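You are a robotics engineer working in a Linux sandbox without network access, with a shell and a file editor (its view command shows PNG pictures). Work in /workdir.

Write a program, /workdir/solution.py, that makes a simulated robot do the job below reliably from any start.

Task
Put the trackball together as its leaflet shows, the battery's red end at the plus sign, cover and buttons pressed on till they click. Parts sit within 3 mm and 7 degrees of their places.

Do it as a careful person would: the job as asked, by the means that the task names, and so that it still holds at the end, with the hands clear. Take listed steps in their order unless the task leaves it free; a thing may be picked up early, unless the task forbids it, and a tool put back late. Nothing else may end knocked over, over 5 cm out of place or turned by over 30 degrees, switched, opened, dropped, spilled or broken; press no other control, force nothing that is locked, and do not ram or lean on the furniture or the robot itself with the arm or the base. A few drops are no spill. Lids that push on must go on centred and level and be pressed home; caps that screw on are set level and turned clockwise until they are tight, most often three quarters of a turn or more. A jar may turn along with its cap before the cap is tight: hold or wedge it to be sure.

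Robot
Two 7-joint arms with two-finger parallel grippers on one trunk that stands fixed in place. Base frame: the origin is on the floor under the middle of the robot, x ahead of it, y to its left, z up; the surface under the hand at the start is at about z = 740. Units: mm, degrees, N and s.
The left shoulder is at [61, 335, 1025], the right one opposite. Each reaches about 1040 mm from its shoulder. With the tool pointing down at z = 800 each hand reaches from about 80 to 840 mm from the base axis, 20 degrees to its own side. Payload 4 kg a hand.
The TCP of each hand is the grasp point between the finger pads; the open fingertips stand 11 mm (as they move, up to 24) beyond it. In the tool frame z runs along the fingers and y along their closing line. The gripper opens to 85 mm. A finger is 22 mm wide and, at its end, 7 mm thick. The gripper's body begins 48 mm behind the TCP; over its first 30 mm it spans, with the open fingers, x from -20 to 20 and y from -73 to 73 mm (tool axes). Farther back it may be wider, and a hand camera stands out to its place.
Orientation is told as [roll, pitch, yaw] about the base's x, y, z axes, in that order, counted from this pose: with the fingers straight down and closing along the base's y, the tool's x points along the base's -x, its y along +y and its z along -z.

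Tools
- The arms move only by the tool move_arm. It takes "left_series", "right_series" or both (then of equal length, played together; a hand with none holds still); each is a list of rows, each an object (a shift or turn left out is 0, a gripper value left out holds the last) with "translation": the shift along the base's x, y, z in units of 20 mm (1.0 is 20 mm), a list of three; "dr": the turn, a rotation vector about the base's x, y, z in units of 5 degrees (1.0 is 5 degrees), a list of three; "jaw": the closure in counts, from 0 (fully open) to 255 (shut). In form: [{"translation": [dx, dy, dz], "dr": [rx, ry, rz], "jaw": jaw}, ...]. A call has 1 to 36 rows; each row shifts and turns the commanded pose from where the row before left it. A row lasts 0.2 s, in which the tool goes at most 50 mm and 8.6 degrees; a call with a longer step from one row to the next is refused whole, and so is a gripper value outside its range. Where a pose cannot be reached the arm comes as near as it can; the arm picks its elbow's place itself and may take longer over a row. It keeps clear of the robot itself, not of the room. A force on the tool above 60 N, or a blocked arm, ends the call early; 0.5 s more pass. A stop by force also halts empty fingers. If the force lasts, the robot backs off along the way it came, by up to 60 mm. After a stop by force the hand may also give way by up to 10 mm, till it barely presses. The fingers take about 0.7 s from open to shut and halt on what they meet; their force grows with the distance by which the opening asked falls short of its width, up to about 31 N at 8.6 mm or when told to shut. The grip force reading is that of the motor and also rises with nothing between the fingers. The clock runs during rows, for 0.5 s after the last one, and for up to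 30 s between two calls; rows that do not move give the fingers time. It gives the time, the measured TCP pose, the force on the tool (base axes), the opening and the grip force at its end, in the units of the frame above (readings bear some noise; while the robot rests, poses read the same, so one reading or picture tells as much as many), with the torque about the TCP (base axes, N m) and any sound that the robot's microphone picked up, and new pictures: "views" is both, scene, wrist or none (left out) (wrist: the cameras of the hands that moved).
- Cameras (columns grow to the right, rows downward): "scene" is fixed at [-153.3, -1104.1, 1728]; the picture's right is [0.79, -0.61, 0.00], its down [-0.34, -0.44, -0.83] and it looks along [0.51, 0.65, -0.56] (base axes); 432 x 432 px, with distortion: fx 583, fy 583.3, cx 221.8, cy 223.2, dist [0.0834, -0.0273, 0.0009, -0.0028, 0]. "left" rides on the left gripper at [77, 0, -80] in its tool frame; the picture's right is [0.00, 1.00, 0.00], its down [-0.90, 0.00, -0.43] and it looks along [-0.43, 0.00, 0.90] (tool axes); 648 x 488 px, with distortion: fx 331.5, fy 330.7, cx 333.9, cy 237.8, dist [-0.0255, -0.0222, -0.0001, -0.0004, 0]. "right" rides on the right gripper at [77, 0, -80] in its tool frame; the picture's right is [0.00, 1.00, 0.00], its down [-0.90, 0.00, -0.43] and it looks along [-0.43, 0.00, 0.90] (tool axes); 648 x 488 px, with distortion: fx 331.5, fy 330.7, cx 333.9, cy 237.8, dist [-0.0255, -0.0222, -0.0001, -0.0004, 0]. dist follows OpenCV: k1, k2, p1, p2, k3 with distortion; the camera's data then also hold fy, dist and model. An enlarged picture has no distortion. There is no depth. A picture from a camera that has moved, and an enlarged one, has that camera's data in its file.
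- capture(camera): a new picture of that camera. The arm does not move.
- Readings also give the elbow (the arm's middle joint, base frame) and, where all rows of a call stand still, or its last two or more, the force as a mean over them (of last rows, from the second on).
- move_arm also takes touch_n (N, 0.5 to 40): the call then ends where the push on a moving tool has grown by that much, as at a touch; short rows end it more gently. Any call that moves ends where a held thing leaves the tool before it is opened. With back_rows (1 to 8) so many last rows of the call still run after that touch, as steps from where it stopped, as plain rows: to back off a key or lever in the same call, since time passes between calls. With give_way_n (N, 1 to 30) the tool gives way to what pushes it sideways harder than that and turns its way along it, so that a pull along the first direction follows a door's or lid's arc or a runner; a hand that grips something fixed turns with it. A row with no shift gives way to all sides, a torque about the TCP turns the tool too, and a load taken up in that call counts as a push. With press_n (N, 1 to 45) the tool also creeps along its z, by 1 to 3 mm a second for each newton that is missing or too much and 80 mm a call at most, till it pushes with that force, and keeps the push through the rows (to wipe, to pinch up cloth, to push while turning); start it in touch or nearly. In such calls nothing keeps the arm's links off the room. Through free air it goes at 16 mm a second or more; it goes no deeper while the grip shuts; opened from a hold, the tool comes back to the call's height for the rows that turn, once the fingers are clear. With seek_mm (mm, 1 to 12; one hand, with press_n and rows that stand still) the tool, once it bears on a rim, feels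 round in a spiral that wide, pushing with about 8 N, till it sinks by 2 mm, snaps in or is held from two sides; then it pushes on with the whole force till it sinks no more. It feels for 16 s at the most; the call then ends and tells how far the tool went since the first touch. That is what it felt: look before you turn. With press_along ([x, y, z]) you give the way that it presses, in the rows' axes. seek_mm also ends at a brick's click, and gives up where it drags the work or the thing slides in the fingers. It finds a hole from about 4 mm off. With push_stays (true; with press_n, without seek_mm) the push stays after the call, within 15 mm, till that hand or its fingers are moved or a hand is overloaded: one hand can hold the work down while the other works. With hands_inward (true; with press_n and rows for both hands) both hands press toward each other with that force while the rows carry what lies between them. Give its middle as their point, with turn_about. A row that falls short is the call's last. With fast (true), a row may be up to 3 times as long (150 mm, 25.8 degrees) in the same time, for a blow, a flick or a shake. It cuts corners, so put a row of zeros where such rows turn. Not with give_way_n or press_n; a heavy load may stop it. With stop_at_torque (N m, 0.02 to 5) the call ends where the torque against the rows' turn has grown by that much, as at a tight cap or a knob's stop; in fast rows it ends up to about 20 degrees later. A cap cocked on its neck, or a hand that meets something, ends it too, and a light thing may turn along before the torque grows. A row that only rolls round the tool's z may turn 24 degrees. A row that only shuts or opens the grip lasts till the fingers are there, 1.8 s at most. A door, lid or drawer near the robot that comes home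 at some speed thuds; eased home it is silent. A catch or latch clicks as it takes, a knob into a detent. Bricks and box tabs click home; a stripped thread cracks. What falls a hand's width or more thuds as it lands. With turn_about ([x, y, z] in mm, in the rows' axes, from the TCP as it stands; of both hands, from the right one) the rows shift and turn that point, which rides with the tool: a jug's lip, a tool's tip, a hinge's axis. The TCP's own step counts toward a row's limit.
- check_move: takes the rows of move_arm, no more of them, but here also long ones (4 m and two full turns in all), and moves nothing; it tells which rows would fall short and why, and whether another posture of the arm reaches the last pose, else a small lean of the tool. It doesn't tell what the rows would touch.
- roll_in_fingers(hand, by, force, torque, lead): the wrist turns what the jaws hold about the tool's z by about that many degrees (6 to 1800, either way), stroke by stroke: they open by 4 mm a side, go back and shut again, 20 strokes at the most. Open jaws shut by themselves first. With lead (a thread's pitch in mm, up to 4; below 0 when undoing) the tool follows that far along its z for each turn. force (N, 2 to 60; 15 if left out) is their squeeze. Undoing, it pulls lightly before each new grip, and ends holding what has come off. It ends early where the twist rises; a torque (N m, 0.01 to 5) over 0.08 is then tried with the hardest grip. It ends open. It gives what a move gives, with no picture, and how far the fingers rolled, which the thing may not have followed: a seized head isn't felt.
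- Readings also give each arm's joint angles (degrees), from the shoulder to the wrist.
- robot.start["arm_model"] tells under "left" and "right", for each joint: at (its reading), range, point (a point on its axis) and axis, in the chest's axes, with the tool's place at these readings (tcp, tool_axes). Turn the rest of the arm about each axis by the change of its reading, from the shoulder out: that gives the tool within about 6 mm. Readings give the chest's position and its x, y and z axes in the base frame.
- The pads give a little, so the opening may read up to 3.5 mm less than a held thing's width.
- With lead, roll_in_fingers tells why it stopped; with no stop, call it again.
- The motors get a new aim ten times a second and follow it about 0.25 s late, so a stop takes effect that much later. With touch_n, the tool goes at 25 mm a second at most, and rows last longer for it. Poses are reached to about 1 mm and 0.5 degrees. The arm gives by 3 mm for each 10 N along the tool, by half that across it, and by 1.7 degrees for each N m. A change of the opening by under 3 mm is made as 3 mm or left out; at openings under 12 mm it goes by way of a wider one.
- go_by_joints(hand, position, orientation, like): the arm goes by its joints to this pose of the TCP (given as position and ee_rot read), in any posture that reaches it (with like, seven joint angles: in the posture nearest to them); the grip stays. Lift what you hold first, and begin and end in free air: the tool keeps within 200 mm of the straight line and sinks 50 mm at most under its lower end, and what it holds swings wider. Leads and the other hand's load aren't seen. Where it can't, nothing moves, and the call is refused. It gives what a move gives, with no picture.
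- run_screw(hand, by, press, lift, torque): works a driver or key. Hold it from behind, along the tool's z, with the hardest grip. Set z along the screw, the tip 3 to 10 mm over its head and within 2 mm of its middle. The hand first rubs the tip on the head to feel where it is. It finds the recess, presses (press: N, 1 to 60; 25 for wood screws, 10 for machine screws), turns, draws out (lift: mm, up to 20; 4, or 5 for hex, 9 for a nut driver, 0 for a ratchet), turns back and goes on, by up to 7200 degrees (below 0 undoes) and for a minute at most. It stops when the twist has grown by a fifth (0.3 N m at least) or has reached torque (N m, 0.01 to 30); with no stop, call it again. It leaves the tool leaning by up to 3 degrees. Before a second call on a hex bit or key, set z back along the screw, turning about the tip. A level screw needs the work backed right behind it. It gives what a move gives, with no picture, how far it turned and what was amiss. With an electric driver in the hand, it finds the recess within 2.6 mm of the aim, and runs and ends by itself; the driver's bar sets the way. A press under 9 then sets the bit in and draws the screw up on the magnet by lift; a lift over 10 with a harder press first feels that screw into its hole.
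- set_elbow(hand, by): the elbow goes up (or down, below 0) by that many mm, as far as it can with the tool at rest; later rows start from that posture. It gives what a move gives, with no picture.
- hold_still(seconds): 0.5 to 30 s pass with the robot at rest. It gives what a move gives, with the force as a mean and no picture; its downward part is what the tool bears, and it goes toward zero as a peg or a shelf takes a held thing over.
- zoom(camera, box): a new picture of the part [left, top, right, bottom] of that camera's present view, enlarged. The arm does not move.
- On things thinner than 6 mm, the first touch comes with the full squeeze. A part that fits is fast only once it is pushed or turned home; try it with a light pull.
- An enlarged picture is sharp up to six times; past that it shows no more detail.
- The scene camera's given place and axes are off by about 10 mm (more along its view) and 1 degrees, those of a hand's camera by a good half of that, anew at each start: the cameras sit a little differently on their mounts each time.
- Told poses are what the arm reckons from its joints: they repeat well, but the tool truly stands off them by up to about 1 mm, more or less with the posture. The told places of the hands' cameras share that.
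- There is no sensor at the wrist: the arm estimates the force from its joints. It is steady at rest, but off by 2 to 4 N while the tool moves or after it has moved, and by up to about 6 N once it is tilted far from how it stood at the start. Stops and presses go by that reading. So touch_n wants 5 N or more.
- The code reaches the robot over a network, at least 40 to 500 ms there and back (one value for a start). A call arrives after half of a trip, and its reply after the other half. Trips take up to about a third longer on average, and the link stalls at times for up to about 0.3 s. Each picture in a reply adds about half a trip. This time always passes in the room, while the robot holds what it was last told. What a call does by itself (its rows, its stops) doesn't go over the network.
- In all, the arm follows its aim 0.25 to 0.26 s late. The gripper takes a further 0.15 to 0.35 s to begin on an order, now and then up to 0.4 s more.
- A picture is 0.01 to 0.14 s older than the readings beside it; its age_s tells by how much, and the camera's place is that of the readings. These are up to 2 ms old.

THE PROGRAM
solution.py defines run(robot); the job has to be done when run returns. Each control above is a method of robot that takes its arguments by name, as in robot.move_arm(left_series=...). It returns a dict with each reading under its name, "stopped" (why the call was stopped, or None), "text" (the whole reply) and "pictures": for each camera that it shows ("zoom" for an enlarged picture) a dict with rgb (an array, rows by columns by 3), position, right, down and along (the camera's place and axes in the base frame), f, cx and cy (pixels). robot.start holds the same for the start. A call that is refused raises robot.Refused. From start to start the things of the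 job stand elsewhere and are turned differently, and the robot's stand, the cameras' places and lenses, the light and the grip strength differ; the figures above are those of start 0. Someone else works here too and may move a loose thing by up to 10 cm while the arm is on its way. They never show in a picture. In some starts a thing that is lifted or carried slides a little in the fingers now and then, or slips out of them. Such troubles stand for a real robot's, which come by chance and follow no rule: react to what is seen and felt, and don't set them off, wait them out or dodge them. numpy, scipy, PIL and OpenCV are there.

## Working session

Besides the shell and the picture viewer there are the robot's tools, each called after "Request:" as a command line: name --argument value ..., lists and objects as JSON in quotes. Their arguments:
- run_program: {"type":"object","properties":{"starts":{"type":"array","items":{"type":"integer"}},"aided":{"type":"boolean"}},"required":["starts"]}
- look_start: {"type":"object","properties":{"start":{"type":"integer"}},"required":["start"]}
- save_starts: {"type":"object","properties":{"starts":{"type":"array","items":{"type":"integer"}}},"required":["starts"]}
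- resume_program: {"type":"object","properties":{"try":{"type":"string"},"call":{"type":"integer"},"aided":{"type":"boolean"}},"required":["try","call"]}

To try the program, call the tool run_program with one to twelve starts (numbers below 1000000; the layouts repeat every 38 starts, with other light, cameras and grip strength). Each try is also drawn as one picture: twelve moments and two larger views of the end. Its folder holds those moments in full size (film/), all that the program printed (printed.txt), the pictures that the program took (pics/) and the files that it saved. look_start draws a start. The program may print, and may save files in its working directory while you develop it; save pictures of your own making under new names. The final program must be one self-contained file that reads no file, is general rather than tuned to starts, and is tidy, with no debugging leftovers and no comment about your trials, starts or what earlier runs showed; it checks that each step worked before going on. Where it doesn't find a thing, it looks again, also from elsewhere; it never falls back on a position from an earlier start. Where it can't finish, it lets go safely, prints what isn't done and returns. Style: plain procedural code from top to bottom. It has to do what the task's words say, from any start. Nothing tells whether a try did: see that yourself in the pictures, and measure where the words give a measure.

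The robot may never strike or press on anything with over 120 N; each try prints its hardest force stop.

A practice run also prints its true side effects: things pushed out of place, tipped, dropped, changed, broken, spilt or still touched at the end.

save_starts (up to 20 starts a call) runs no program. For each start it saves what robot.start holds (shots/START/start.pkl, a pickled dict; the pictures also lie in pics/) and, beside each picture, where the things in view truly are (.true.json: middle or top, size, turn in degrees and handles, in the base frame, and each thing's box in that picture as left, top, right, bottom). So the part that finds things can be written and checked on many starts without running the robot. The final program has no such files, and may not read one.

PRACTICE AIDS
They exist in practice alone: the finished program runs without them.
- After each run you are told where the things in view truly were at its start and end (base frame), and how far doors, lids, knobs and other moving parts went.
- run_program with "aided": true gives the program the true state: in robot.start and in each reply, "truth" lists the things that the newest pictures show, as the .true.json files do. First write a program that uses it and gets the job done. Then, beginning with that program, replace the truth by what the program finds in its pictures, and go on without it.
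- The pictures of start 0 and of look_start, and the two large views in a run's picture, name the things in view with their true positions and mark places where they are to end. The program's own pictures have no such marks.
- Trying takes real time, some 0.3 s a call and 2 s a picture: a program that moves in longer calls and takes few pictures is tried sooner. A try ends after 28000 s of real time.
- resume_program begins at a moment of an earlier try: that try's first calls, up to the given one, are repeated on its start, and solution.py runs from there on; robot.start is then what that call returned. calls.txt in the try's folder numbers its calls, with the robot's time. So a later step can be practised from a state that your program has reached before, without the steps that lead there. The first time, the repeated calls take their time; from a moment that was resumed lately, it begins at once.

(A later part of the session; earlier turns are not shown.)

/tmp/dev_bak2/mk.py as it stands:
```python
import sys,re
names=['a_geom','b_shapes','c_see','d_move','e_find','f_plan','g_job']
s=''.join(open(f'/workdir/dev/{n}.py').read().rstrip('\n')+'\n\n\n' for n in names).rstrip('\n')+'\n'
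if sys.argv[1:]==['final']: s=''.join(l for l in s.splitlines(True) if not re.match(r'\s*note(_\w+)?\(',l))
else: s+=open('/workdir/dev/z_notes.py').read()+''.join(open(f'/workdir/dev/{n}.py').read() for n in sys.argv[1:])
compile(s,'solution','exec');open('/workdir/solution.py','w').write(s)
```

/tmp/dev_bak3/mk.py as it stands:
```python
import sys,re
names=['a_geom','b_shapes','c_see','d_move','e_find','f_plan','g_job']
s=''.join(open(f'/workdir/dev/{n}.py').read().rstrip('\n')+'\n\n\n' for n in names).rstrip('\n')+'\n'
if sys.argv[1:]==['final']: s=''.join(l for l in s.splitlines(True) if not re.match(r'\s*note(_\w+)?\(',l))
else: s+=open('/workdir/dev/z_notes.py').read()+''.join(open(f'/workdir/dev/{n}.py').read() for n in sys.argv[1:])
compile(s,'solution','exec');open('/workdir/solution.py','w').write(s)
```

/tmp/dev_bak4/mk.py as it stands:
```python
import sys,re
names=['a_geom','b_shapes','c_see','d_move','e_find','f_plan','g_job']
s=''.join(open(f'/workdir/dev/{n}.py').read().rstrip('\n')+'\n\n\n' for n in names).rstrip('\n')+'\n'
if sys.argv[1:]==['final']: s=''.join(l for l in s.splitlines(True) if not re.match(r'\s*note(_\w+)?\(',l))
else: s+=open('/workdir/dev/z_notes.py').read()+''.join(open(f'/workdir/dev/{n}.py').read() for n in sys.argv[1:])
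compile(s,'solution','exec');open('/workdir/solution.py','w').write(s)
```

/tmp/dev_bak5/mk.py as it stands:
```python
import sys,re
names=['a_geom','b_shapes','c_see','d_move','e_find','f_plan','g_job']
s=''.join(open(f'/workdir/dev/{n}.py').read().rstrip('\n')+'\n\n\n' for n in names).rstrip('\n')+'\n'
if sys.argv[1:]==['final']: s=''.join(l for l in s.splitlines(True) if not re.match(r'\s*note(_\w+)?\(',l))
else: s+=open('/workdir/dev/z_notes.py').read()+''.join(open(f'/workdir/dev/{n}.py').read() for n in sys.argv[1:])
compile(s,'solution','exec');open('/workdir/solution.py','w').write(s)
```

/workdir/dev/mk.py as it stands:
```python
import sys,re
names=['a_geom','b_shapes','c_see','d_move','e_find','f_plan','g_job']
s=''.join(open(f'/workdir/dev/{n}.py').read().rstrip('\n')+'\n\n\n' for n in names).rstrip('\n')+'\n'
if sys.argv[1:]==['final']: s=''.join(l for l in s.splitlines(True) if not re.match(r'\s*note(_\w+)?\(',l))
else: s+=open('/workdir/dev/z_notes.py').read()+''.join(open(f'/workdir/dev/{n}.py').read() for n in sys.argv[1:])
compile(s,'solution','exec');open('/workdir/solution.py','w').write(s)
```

```bash
cd /workdir/dev && cp -r /workdir/dev /tmp/dev_bak6 && python3 mk.py final && wc /workdir/solution.py && awk 'length>128{print FILENAME": "FNR": "length": "$0}' /workdir/solution.py | cut -c22- ; python3 -m pyflakes /workdir/solution.py 2>&1 | head; python3 -m black --version
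```

```text
 1742 11642 90068 /workdir/solution.py
 162: 130:     cross = np.array([[a, -b], [a, b], [b, b], [b, a], [-b, a], [-b, b], [-a, b], [-a, -b], [-b, -b], [-b, -a], [b, -a], [b, -b]])
 503: 129:         path = path_between(start, first) * upright + path_between(first, last, laps, stride) + path_between(last, end) * upright
 606: 132: UPSIDE_DOWN = {kind: shift(z=height) @ turn(x=180) for kind, height in (("sensor", 10), ("cup", 16), ("cover", 24), ("button", 22))}
 733: 133:     return [(response, [patch @ rest for rest in RESTS[kind]]) for response, patch in patches_like(job, kind, views, LOOKS[kind][1])]
 744: 130:     return np.vstack([inside, outside]) - middle, np.r_[np.ones(len(inside)) / len(inside), -np.ones(len(outside)) / len(outside)]
 769: 146:     cells = [((patch[:2, 3] - MAP_CORNER) / CELL).astype(int) for response, patch in best_matches(blobs.max(axis=2), {0: np.ones((1, 1))}, 30, 30)
 778: 130:         rough = [refine(job, pieces, start, views, [6, 6, loose, 2 * loose, 2 * loose, 8], [8, 5], others)[0] for start in starts]
 779: 137:         fits = [refine(job, pieces, pose, views, [3, 3, 3 * loose, 6 * loose, 6 * loose, 5], [3, 2, 1.5, 1.5], others) for pose in rough]
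 799: 129:     """What speaks against a fit: few outline points, a place far off or in the air, or a close look that found nothing there."""
 874: 130:     pieces = placed(assembly(job), job["base"]) + [piece for foot in job["leaflets"] for piece in placed(SHAPES["leaflet"], foot)]
 935: 130:                  "cup": [shift(), ON_SIDE["cup"], UPSIDE_DOWN["cup"]], "cover": [shift(), ON_SIDE["cover"], UPSIDE_DOWN["cover"]],
 955: 131:     pinches = [*itertools.product(PINCHES[kind], (0, 3, -3, 6, -6)), *itertools.product(edge_pinches(kind), (0, 8, -8) * by_edges)]
 961: 132:                 grips.append((tips @ shift(z=-fingertip(width)), width, cost + 2 * (bites[0] - bite) / bites[0] + (aside / 8) ** 2))
 984: 132:     near = [piece for piece in solids if np.all(piece["corners"].max(axis=0) > low) and np.all(piece["corners"].min(axis=0) < high)]
 1009: 130:     gap = min(clearance(hand_shape(min(width + 5, 85)), tool, solids, 5.0), clearance(finger_shape(width)[:2], tool, solids, 5.0))
 1045: 134:             alike = (np.linalg.norm(picks[..., :3, 3] - failed[:3, 3], axis=-1) < 8) & (abs(picks[..., :3, 1] @ failed[:3, 1]) > 0.95)
 1108: 132:         gaps = [clearance(SHAPES[kind], shift(*(way * share + [0, 0, 1.5])) @ pose, walls, 12) for share in (0.2, 0.4, 0.6, 0.8, 1)]
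 1111: 146:         return 3 * np.minimum(gaps, 0).sum() + gaps[-1] + 0.2 * min(room_at(job["room"], (middle + way)[None])[0], 30) + 0.3 * inward - 40 * tried
 1131: 131:           [(500, 360, 960, 30, 0), (480, 160, 950, 15, 0), (470, -30, 950, 0, 0), (640, 60, 930, 20, -8), (690, 240, 950, 10, -5)]]
 1240: 134:         terms = [(view, SHAPES["base"], lambda params, tool=view["tool"]: (tool @ nudge(CAMERA_ON_TOOL, params[:6]), base_at(params)),
 1316: 138:     level, level_share, _ = refine(job, SHAPES[kind], settled(kind, pose, 4.5), views, [2, 2, 0.01, 0.01, 0.01, 2], [2, 1.5, 1.5], others)
 1482: 141:     costs = stance_costs(hand, raised(tools, 3), plan["width"]) + np.linalg.norm(tools[:, :3, 3] - tool_pose(job, hand)[:3, 3], axis=1) / 200
 1497: 143:     spots = [shift(*spot) @ turn(z=angle) @ WAYSIDE_RESTS[part["kind"]][0] for spot in free_spots(job, part, 3) for angle in range(0, 360, 30)]
 1533: 134:     for fall, gap in [(fall, 1.0) for fall in np.arange(0, most + 0.6, 0.5 if most else 1.0)] + [(most + 1.0 if most else 0.0, -1.5)]:
 1630: 129:     """Measures the base and a part on it, and sees that the fitted parts are still in place. Tells whether all is as thought."""
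python3.13: No module named pyflakes
python3.13: No module named black
```

```bash
cd /workdir/dev && cat ed.py; for f in a_geom b_shapes c_see d_move e_find f_plan g_job; do awk -v f=$f 'length>120 && $0 !~ /^ *note/ {print f":"FNR":"$0}' $f.py; done
```

```text
def sub(p,a,b,n=1):
    s=open(p).read();assert s.count(a)>=1,(p,a);assert n!=1 or s.count(a)==1,(p,a,s.count(a));open(p,'w').write(s.replace(a,b))
def between(p,a,b,new):
    s=open(p).read();i=s.index(a);j=s.index(b,i) if b else len(s);open(p,'w').write(s[:i]+new+s[j:])
b_shapes:12:    cross = np.array([[a, -b], [a, b], [b, b], [b, a], [-b, a], [-b, b], [-a, b], [-a, -b], [-b, -b], [-b, -a], [b, -a], [b, -b]])
b_shapes:15:              marking(cross + [46.4, -42.4], 10.1, "light", 1.3), marking(rounded(4.5, 24.9, 0, 30.5, BAY), 27, "red", 2.5)]
b_shapes:94:    return [solid(pad * [1, side, 1], "dark") for side in (1, -1)], links + [solid(box(-20, 20, -70, 70, -90, tip - 38))]
c_see:109:    before, beyond = (level[:, :-8] + level[:, 1:-7] + level[:, 2:-6]) / 3, (level[:, 6:-2] + level[:, 7:-1] + level[:, 8:]) / 3
c_see:120:    share = ((window - outside[:, None]) * contrast[:, None]).sum(axis=2) / ((contrast ** 2).sum(axis=1) + 1e-6)[:, None]
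d_move:71:    """The path between two tool poses on which the wrist neither winds up nor straightens; if need be, by way of upright."""
d_move:75:        path = path_between(start, first) * upright + path_between(first, last, laps, stride) + path_between(last, end) * upright
d_move:108:    return int(round(np.interp(width, [0, 8.8, 18.4, 31.2, 45.1, 58.3, 72.5, 85.2], [255, 230, 200, 160, 120, 80, 40, 0])))
e_find:20:UPSIDE_DOWN = {kind: shift(z=height) @ turn(x=180) for kind, height in (("sensor", 10), ("cup", 16), ("cover", 24), ("button", 22))}
e_find:91:    responses = np.array([cv2.filter2D(image, -1, kernel, borderType=cv2.BORDER_CONSTANT) for kernel in kernels.values()])
e_find:96:        matches.append((float(best[row, column]), shift(*(MAP_CORNER + [row * CELL, column * CELL]), TABLE) @ turn(z=angle)))
e_find:111:    return [(response, pose) for response, pose in matches if response > max(0.15, 0.3 * matches[0][0]) and in_reach(job, pose)]
e_find:135:        if len(terms) < 7 and in_picture(view, project(view, apply(inverse(camera) @ pose, pieces[0]["corners"]))).any():
e_find:147:    return [(response, [patch @ rest for rest in RESTS[kind]]) for response, patch in patches_like(job, kind, views, LOOKS[kind][1])]
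e_find:158:    return np.vstack([inside, outside]) - middle, np.r_[np.ones(len(inside)) / len(inside), -np.ones(len(outside)) / len(outside)]
e_find:169:        scores = np.array([space.take(np.ravel_multi_index(index, space.shape, mode="clip")) @ weights for index in cells])
e_find:183:    cells = [((patch[:2, 3] - MAP_CORNER) / CELL).astype(int) for response, patch in best_matches(blobs.max(axis=2), {0: np.ones((1, 1))}, 30, 30)
e_find:192:        rough = [refine(job, pieces, start, views, [6, 6, loose, 2 * loose, 2 * loose, 8], [8, 5], others)[0] for start in starts]
e_find:193:        fits = [refine(job, pieces, pose, views, [3, 3, 3 * loose, 6 * loose, 6 * loose, 5], [3, 2, 1.5, 1.5], others) for pose in rough]
e_find:214:    """What speaks against a fit: few outline points, a place far off or in the air, or a close look that found nothing there."""
e_find:227:    for guesses, loose, flips, least in ((resting_guesses, 1.0, [], 0.65), (tumbled_guesses, 5.0, flips_of(kind), 0.48)):
e_find:245:    return [shift(*middle) @ flip @ shift(*-middle) for flip in (turn(y=180), turn(x=90), turn(x=-90), turn(x=30), turn(x=-30))]
e_find:257:        return shift(*pose[:3, 3]) @ turn(z=heading(pose)) @ turn(y=-math.degrees(math.asin(np.clip(pose[2, 0], -1, 1))))
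e_find:289:    pieces = placed(assembly(job), job["base"]) + [piece for foot in job["leaflets"] for piece in placed(SHAPES["leaflet"], foot)]
e_find:311:    for pieces, pose in [(SHAPES["base"], job["base"])] + [(SHAPES[part["kind"]], part["pose"]) for part in job["loose"]]:
f_plan:25:                 "cup": [shift(), ON_SIDE["cup"], UPSIDE_DOWN["cup"]], "cover": [shift(), ON_SIDE["cover"], UPSIDE_DOWN["cover"]],
f_plan:35:        insets = [(0, length / 2 - 5, 5 - length / 2) if length > 15 and k != axis else (0,) for k, length in enumerate(size)]
f_plan:45:    pinches = [*itertools.product(PINCHES[kind], (0, 3, -3, 6, -6)), *itertools.product(edge_pinches(kind), (0, 8, -8) * by_edges)]
f_plan:51:                grips.append((tips @ shift(z=-fingertip(width)), width, cost + 2 * (bites[0] - bite) / bites[0] + (aside / 8) ** 2))
f_plan:74:    near = [piece for piece in solids if np.all(piece["corners"].max(axis=0) > low) and np.all(piece["corners"].min(axis=0) < high)]
f_plan:99:    gap = min(clearance(hand_shape(min(width + 5, 85)), tool, solids, 5.0), clearance(finger_shape(width)[:2], tool, solids, 5.0))
f_plan:135:            alike = (np.linalg.norm(picks[..., :3, 3] - failed[:3, 3], axis=-1) < 8) & (abs(picks[..., :3, 1] @ failed[:3, 1]) > 0.95)
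f_plan:180:            plan = plan_move(later, there, seats) or handier and plan_move(later, there, goals[:handier], onward[:handier])
f_plan:192:    """The hand, the pose of its shut fingertips on a hemmed-in part, and the way to draw that toward open ground; or None."""
f_plan:198:        gaps = [clearance(SHAPES[kind], shift(*(way * share + [0, 0, 1.5])) @ pose, walls, 12) for share in (0.2, 0.4, 0.6, 0.8, 1)]
f_plan:201:        return 3 * np.minimum(gaps, 0).sum() + gaps[-1] + 0.2 * min(room_at(job["room"], (middle + way)[None])[0], 30) + 0.3 * inward - 40 * tried
g_job:9:          [(500, 360, 960, 30, 0), (480, 160, 950, 15, 0), (470, -30, 950, 0, 0), (640, 60, 930, 20, -8), (690, 240, 950, 10, -5)]]
g_job:120:        terms = [(view, SHAPES["base"], lambda params, tool=view["tool"]: (tool @ nudge(CAMERA_ON_TOOL, params[:6]), base_at(params)),
g_job:164:        job["loose"] += [{"kind": kind, "pose": pose} for pose in find_parts(job, kind, missing(job).count(kind), views)]
g_job:199:    level, level_share, _ = refine(job, SHAPES[kind], settled(kind, pose, 4.5), views, [2, 2, 0.01, 0.01, 0.01, 2], [2, 1.5, 1.5], others)
g_job:285:    """Lays the held part onto a view, with sigma across, along the closing line and downward. Gives its pose and share."""
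g_job:288:    frame = shift(z=fingertip(plan["width"]) - 5) @ turn(y=math.degrees(math.atan2(downs[:, 0].sum(), downs[:, 2].sum())))
g_job:372:    costs = stance_costs(hand, raised(tools, 3), plan["width"]) + np.linalg.norm(tools[:, :3, 3] - tool_pose(job, hand)[:3, 3], axis=1) / 200
g_job:388:    spots = [shift(*spot) @ turn(z=angle) @ WAYSIDE_RESTS[part["kind"]][0] for spot in free_spots(job, part, 3) for angle in range(0, 360, 30)]
g_job:396:ENTRY = {"sensor": 12, "battery": 17, "cup": 9, "cover": 17, "button": 9, "ball": 16}  # this high, a part is clear of its seat
g_job:397:ENTERED = {"sensor": 5.5, "battery": 5, "cup": 5, "cover": 8, "button": 6.8, "ball": 16}  # lower than this, it is on its way in
g_job:401:FEELERS = [(0, 0), (0, 0.5), (0, -0.5), (-0.8, 0), (0.8, 0), (0, 1.0), (0, -1.0), (-1.8, 0), (1.8, 0), (0, -1.8), (0, 1.8),
g_job:424:    for fall, gap in [(fall, 1.0) for fall in np.arange(0, most + 0.6, 0.5 if most else 1.0)] + [(most + 1.0 if most else 0.0, -1.5)]:
g_job:481:    """Presses down from a pose till a click is heard, the force is at its limit or the fingers slide, and eases off again."""
g_job:485:        step = np.r_[np.sign(force[:2]) * np.maximum(abs(force[:2]) - 2.5, 0) / 4, -4.0 if force[2] < limit - 12 else -2.5]
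g_job:511:    """Strikes from the list those fitted parts that lie open and are no longer in their seats. Tells whether all are."""
g_job:513:    covered = [kind for kind, _ in job["fitted"]] + [part["kind"] for part in job["loose"] if on_base(job, part["pose"])]
g_job:526:    """Measures the base and a part on it, and sees that the fitted parts are still in place. Tells whether all is as thought."""
g_job:618:           "calibrated": set(), "mounts": {hand: np.zeros(6) for hand in SIDE}, "offsets": {hand: np.zeros(6) for hand in SIDE},
g_job:621:    job["biases"] = {hand: make_view(robot.start["pictures"][hand], hand, 0)["tool"][:3, 3] - read_tool(job, hand)[:3, 3]
```

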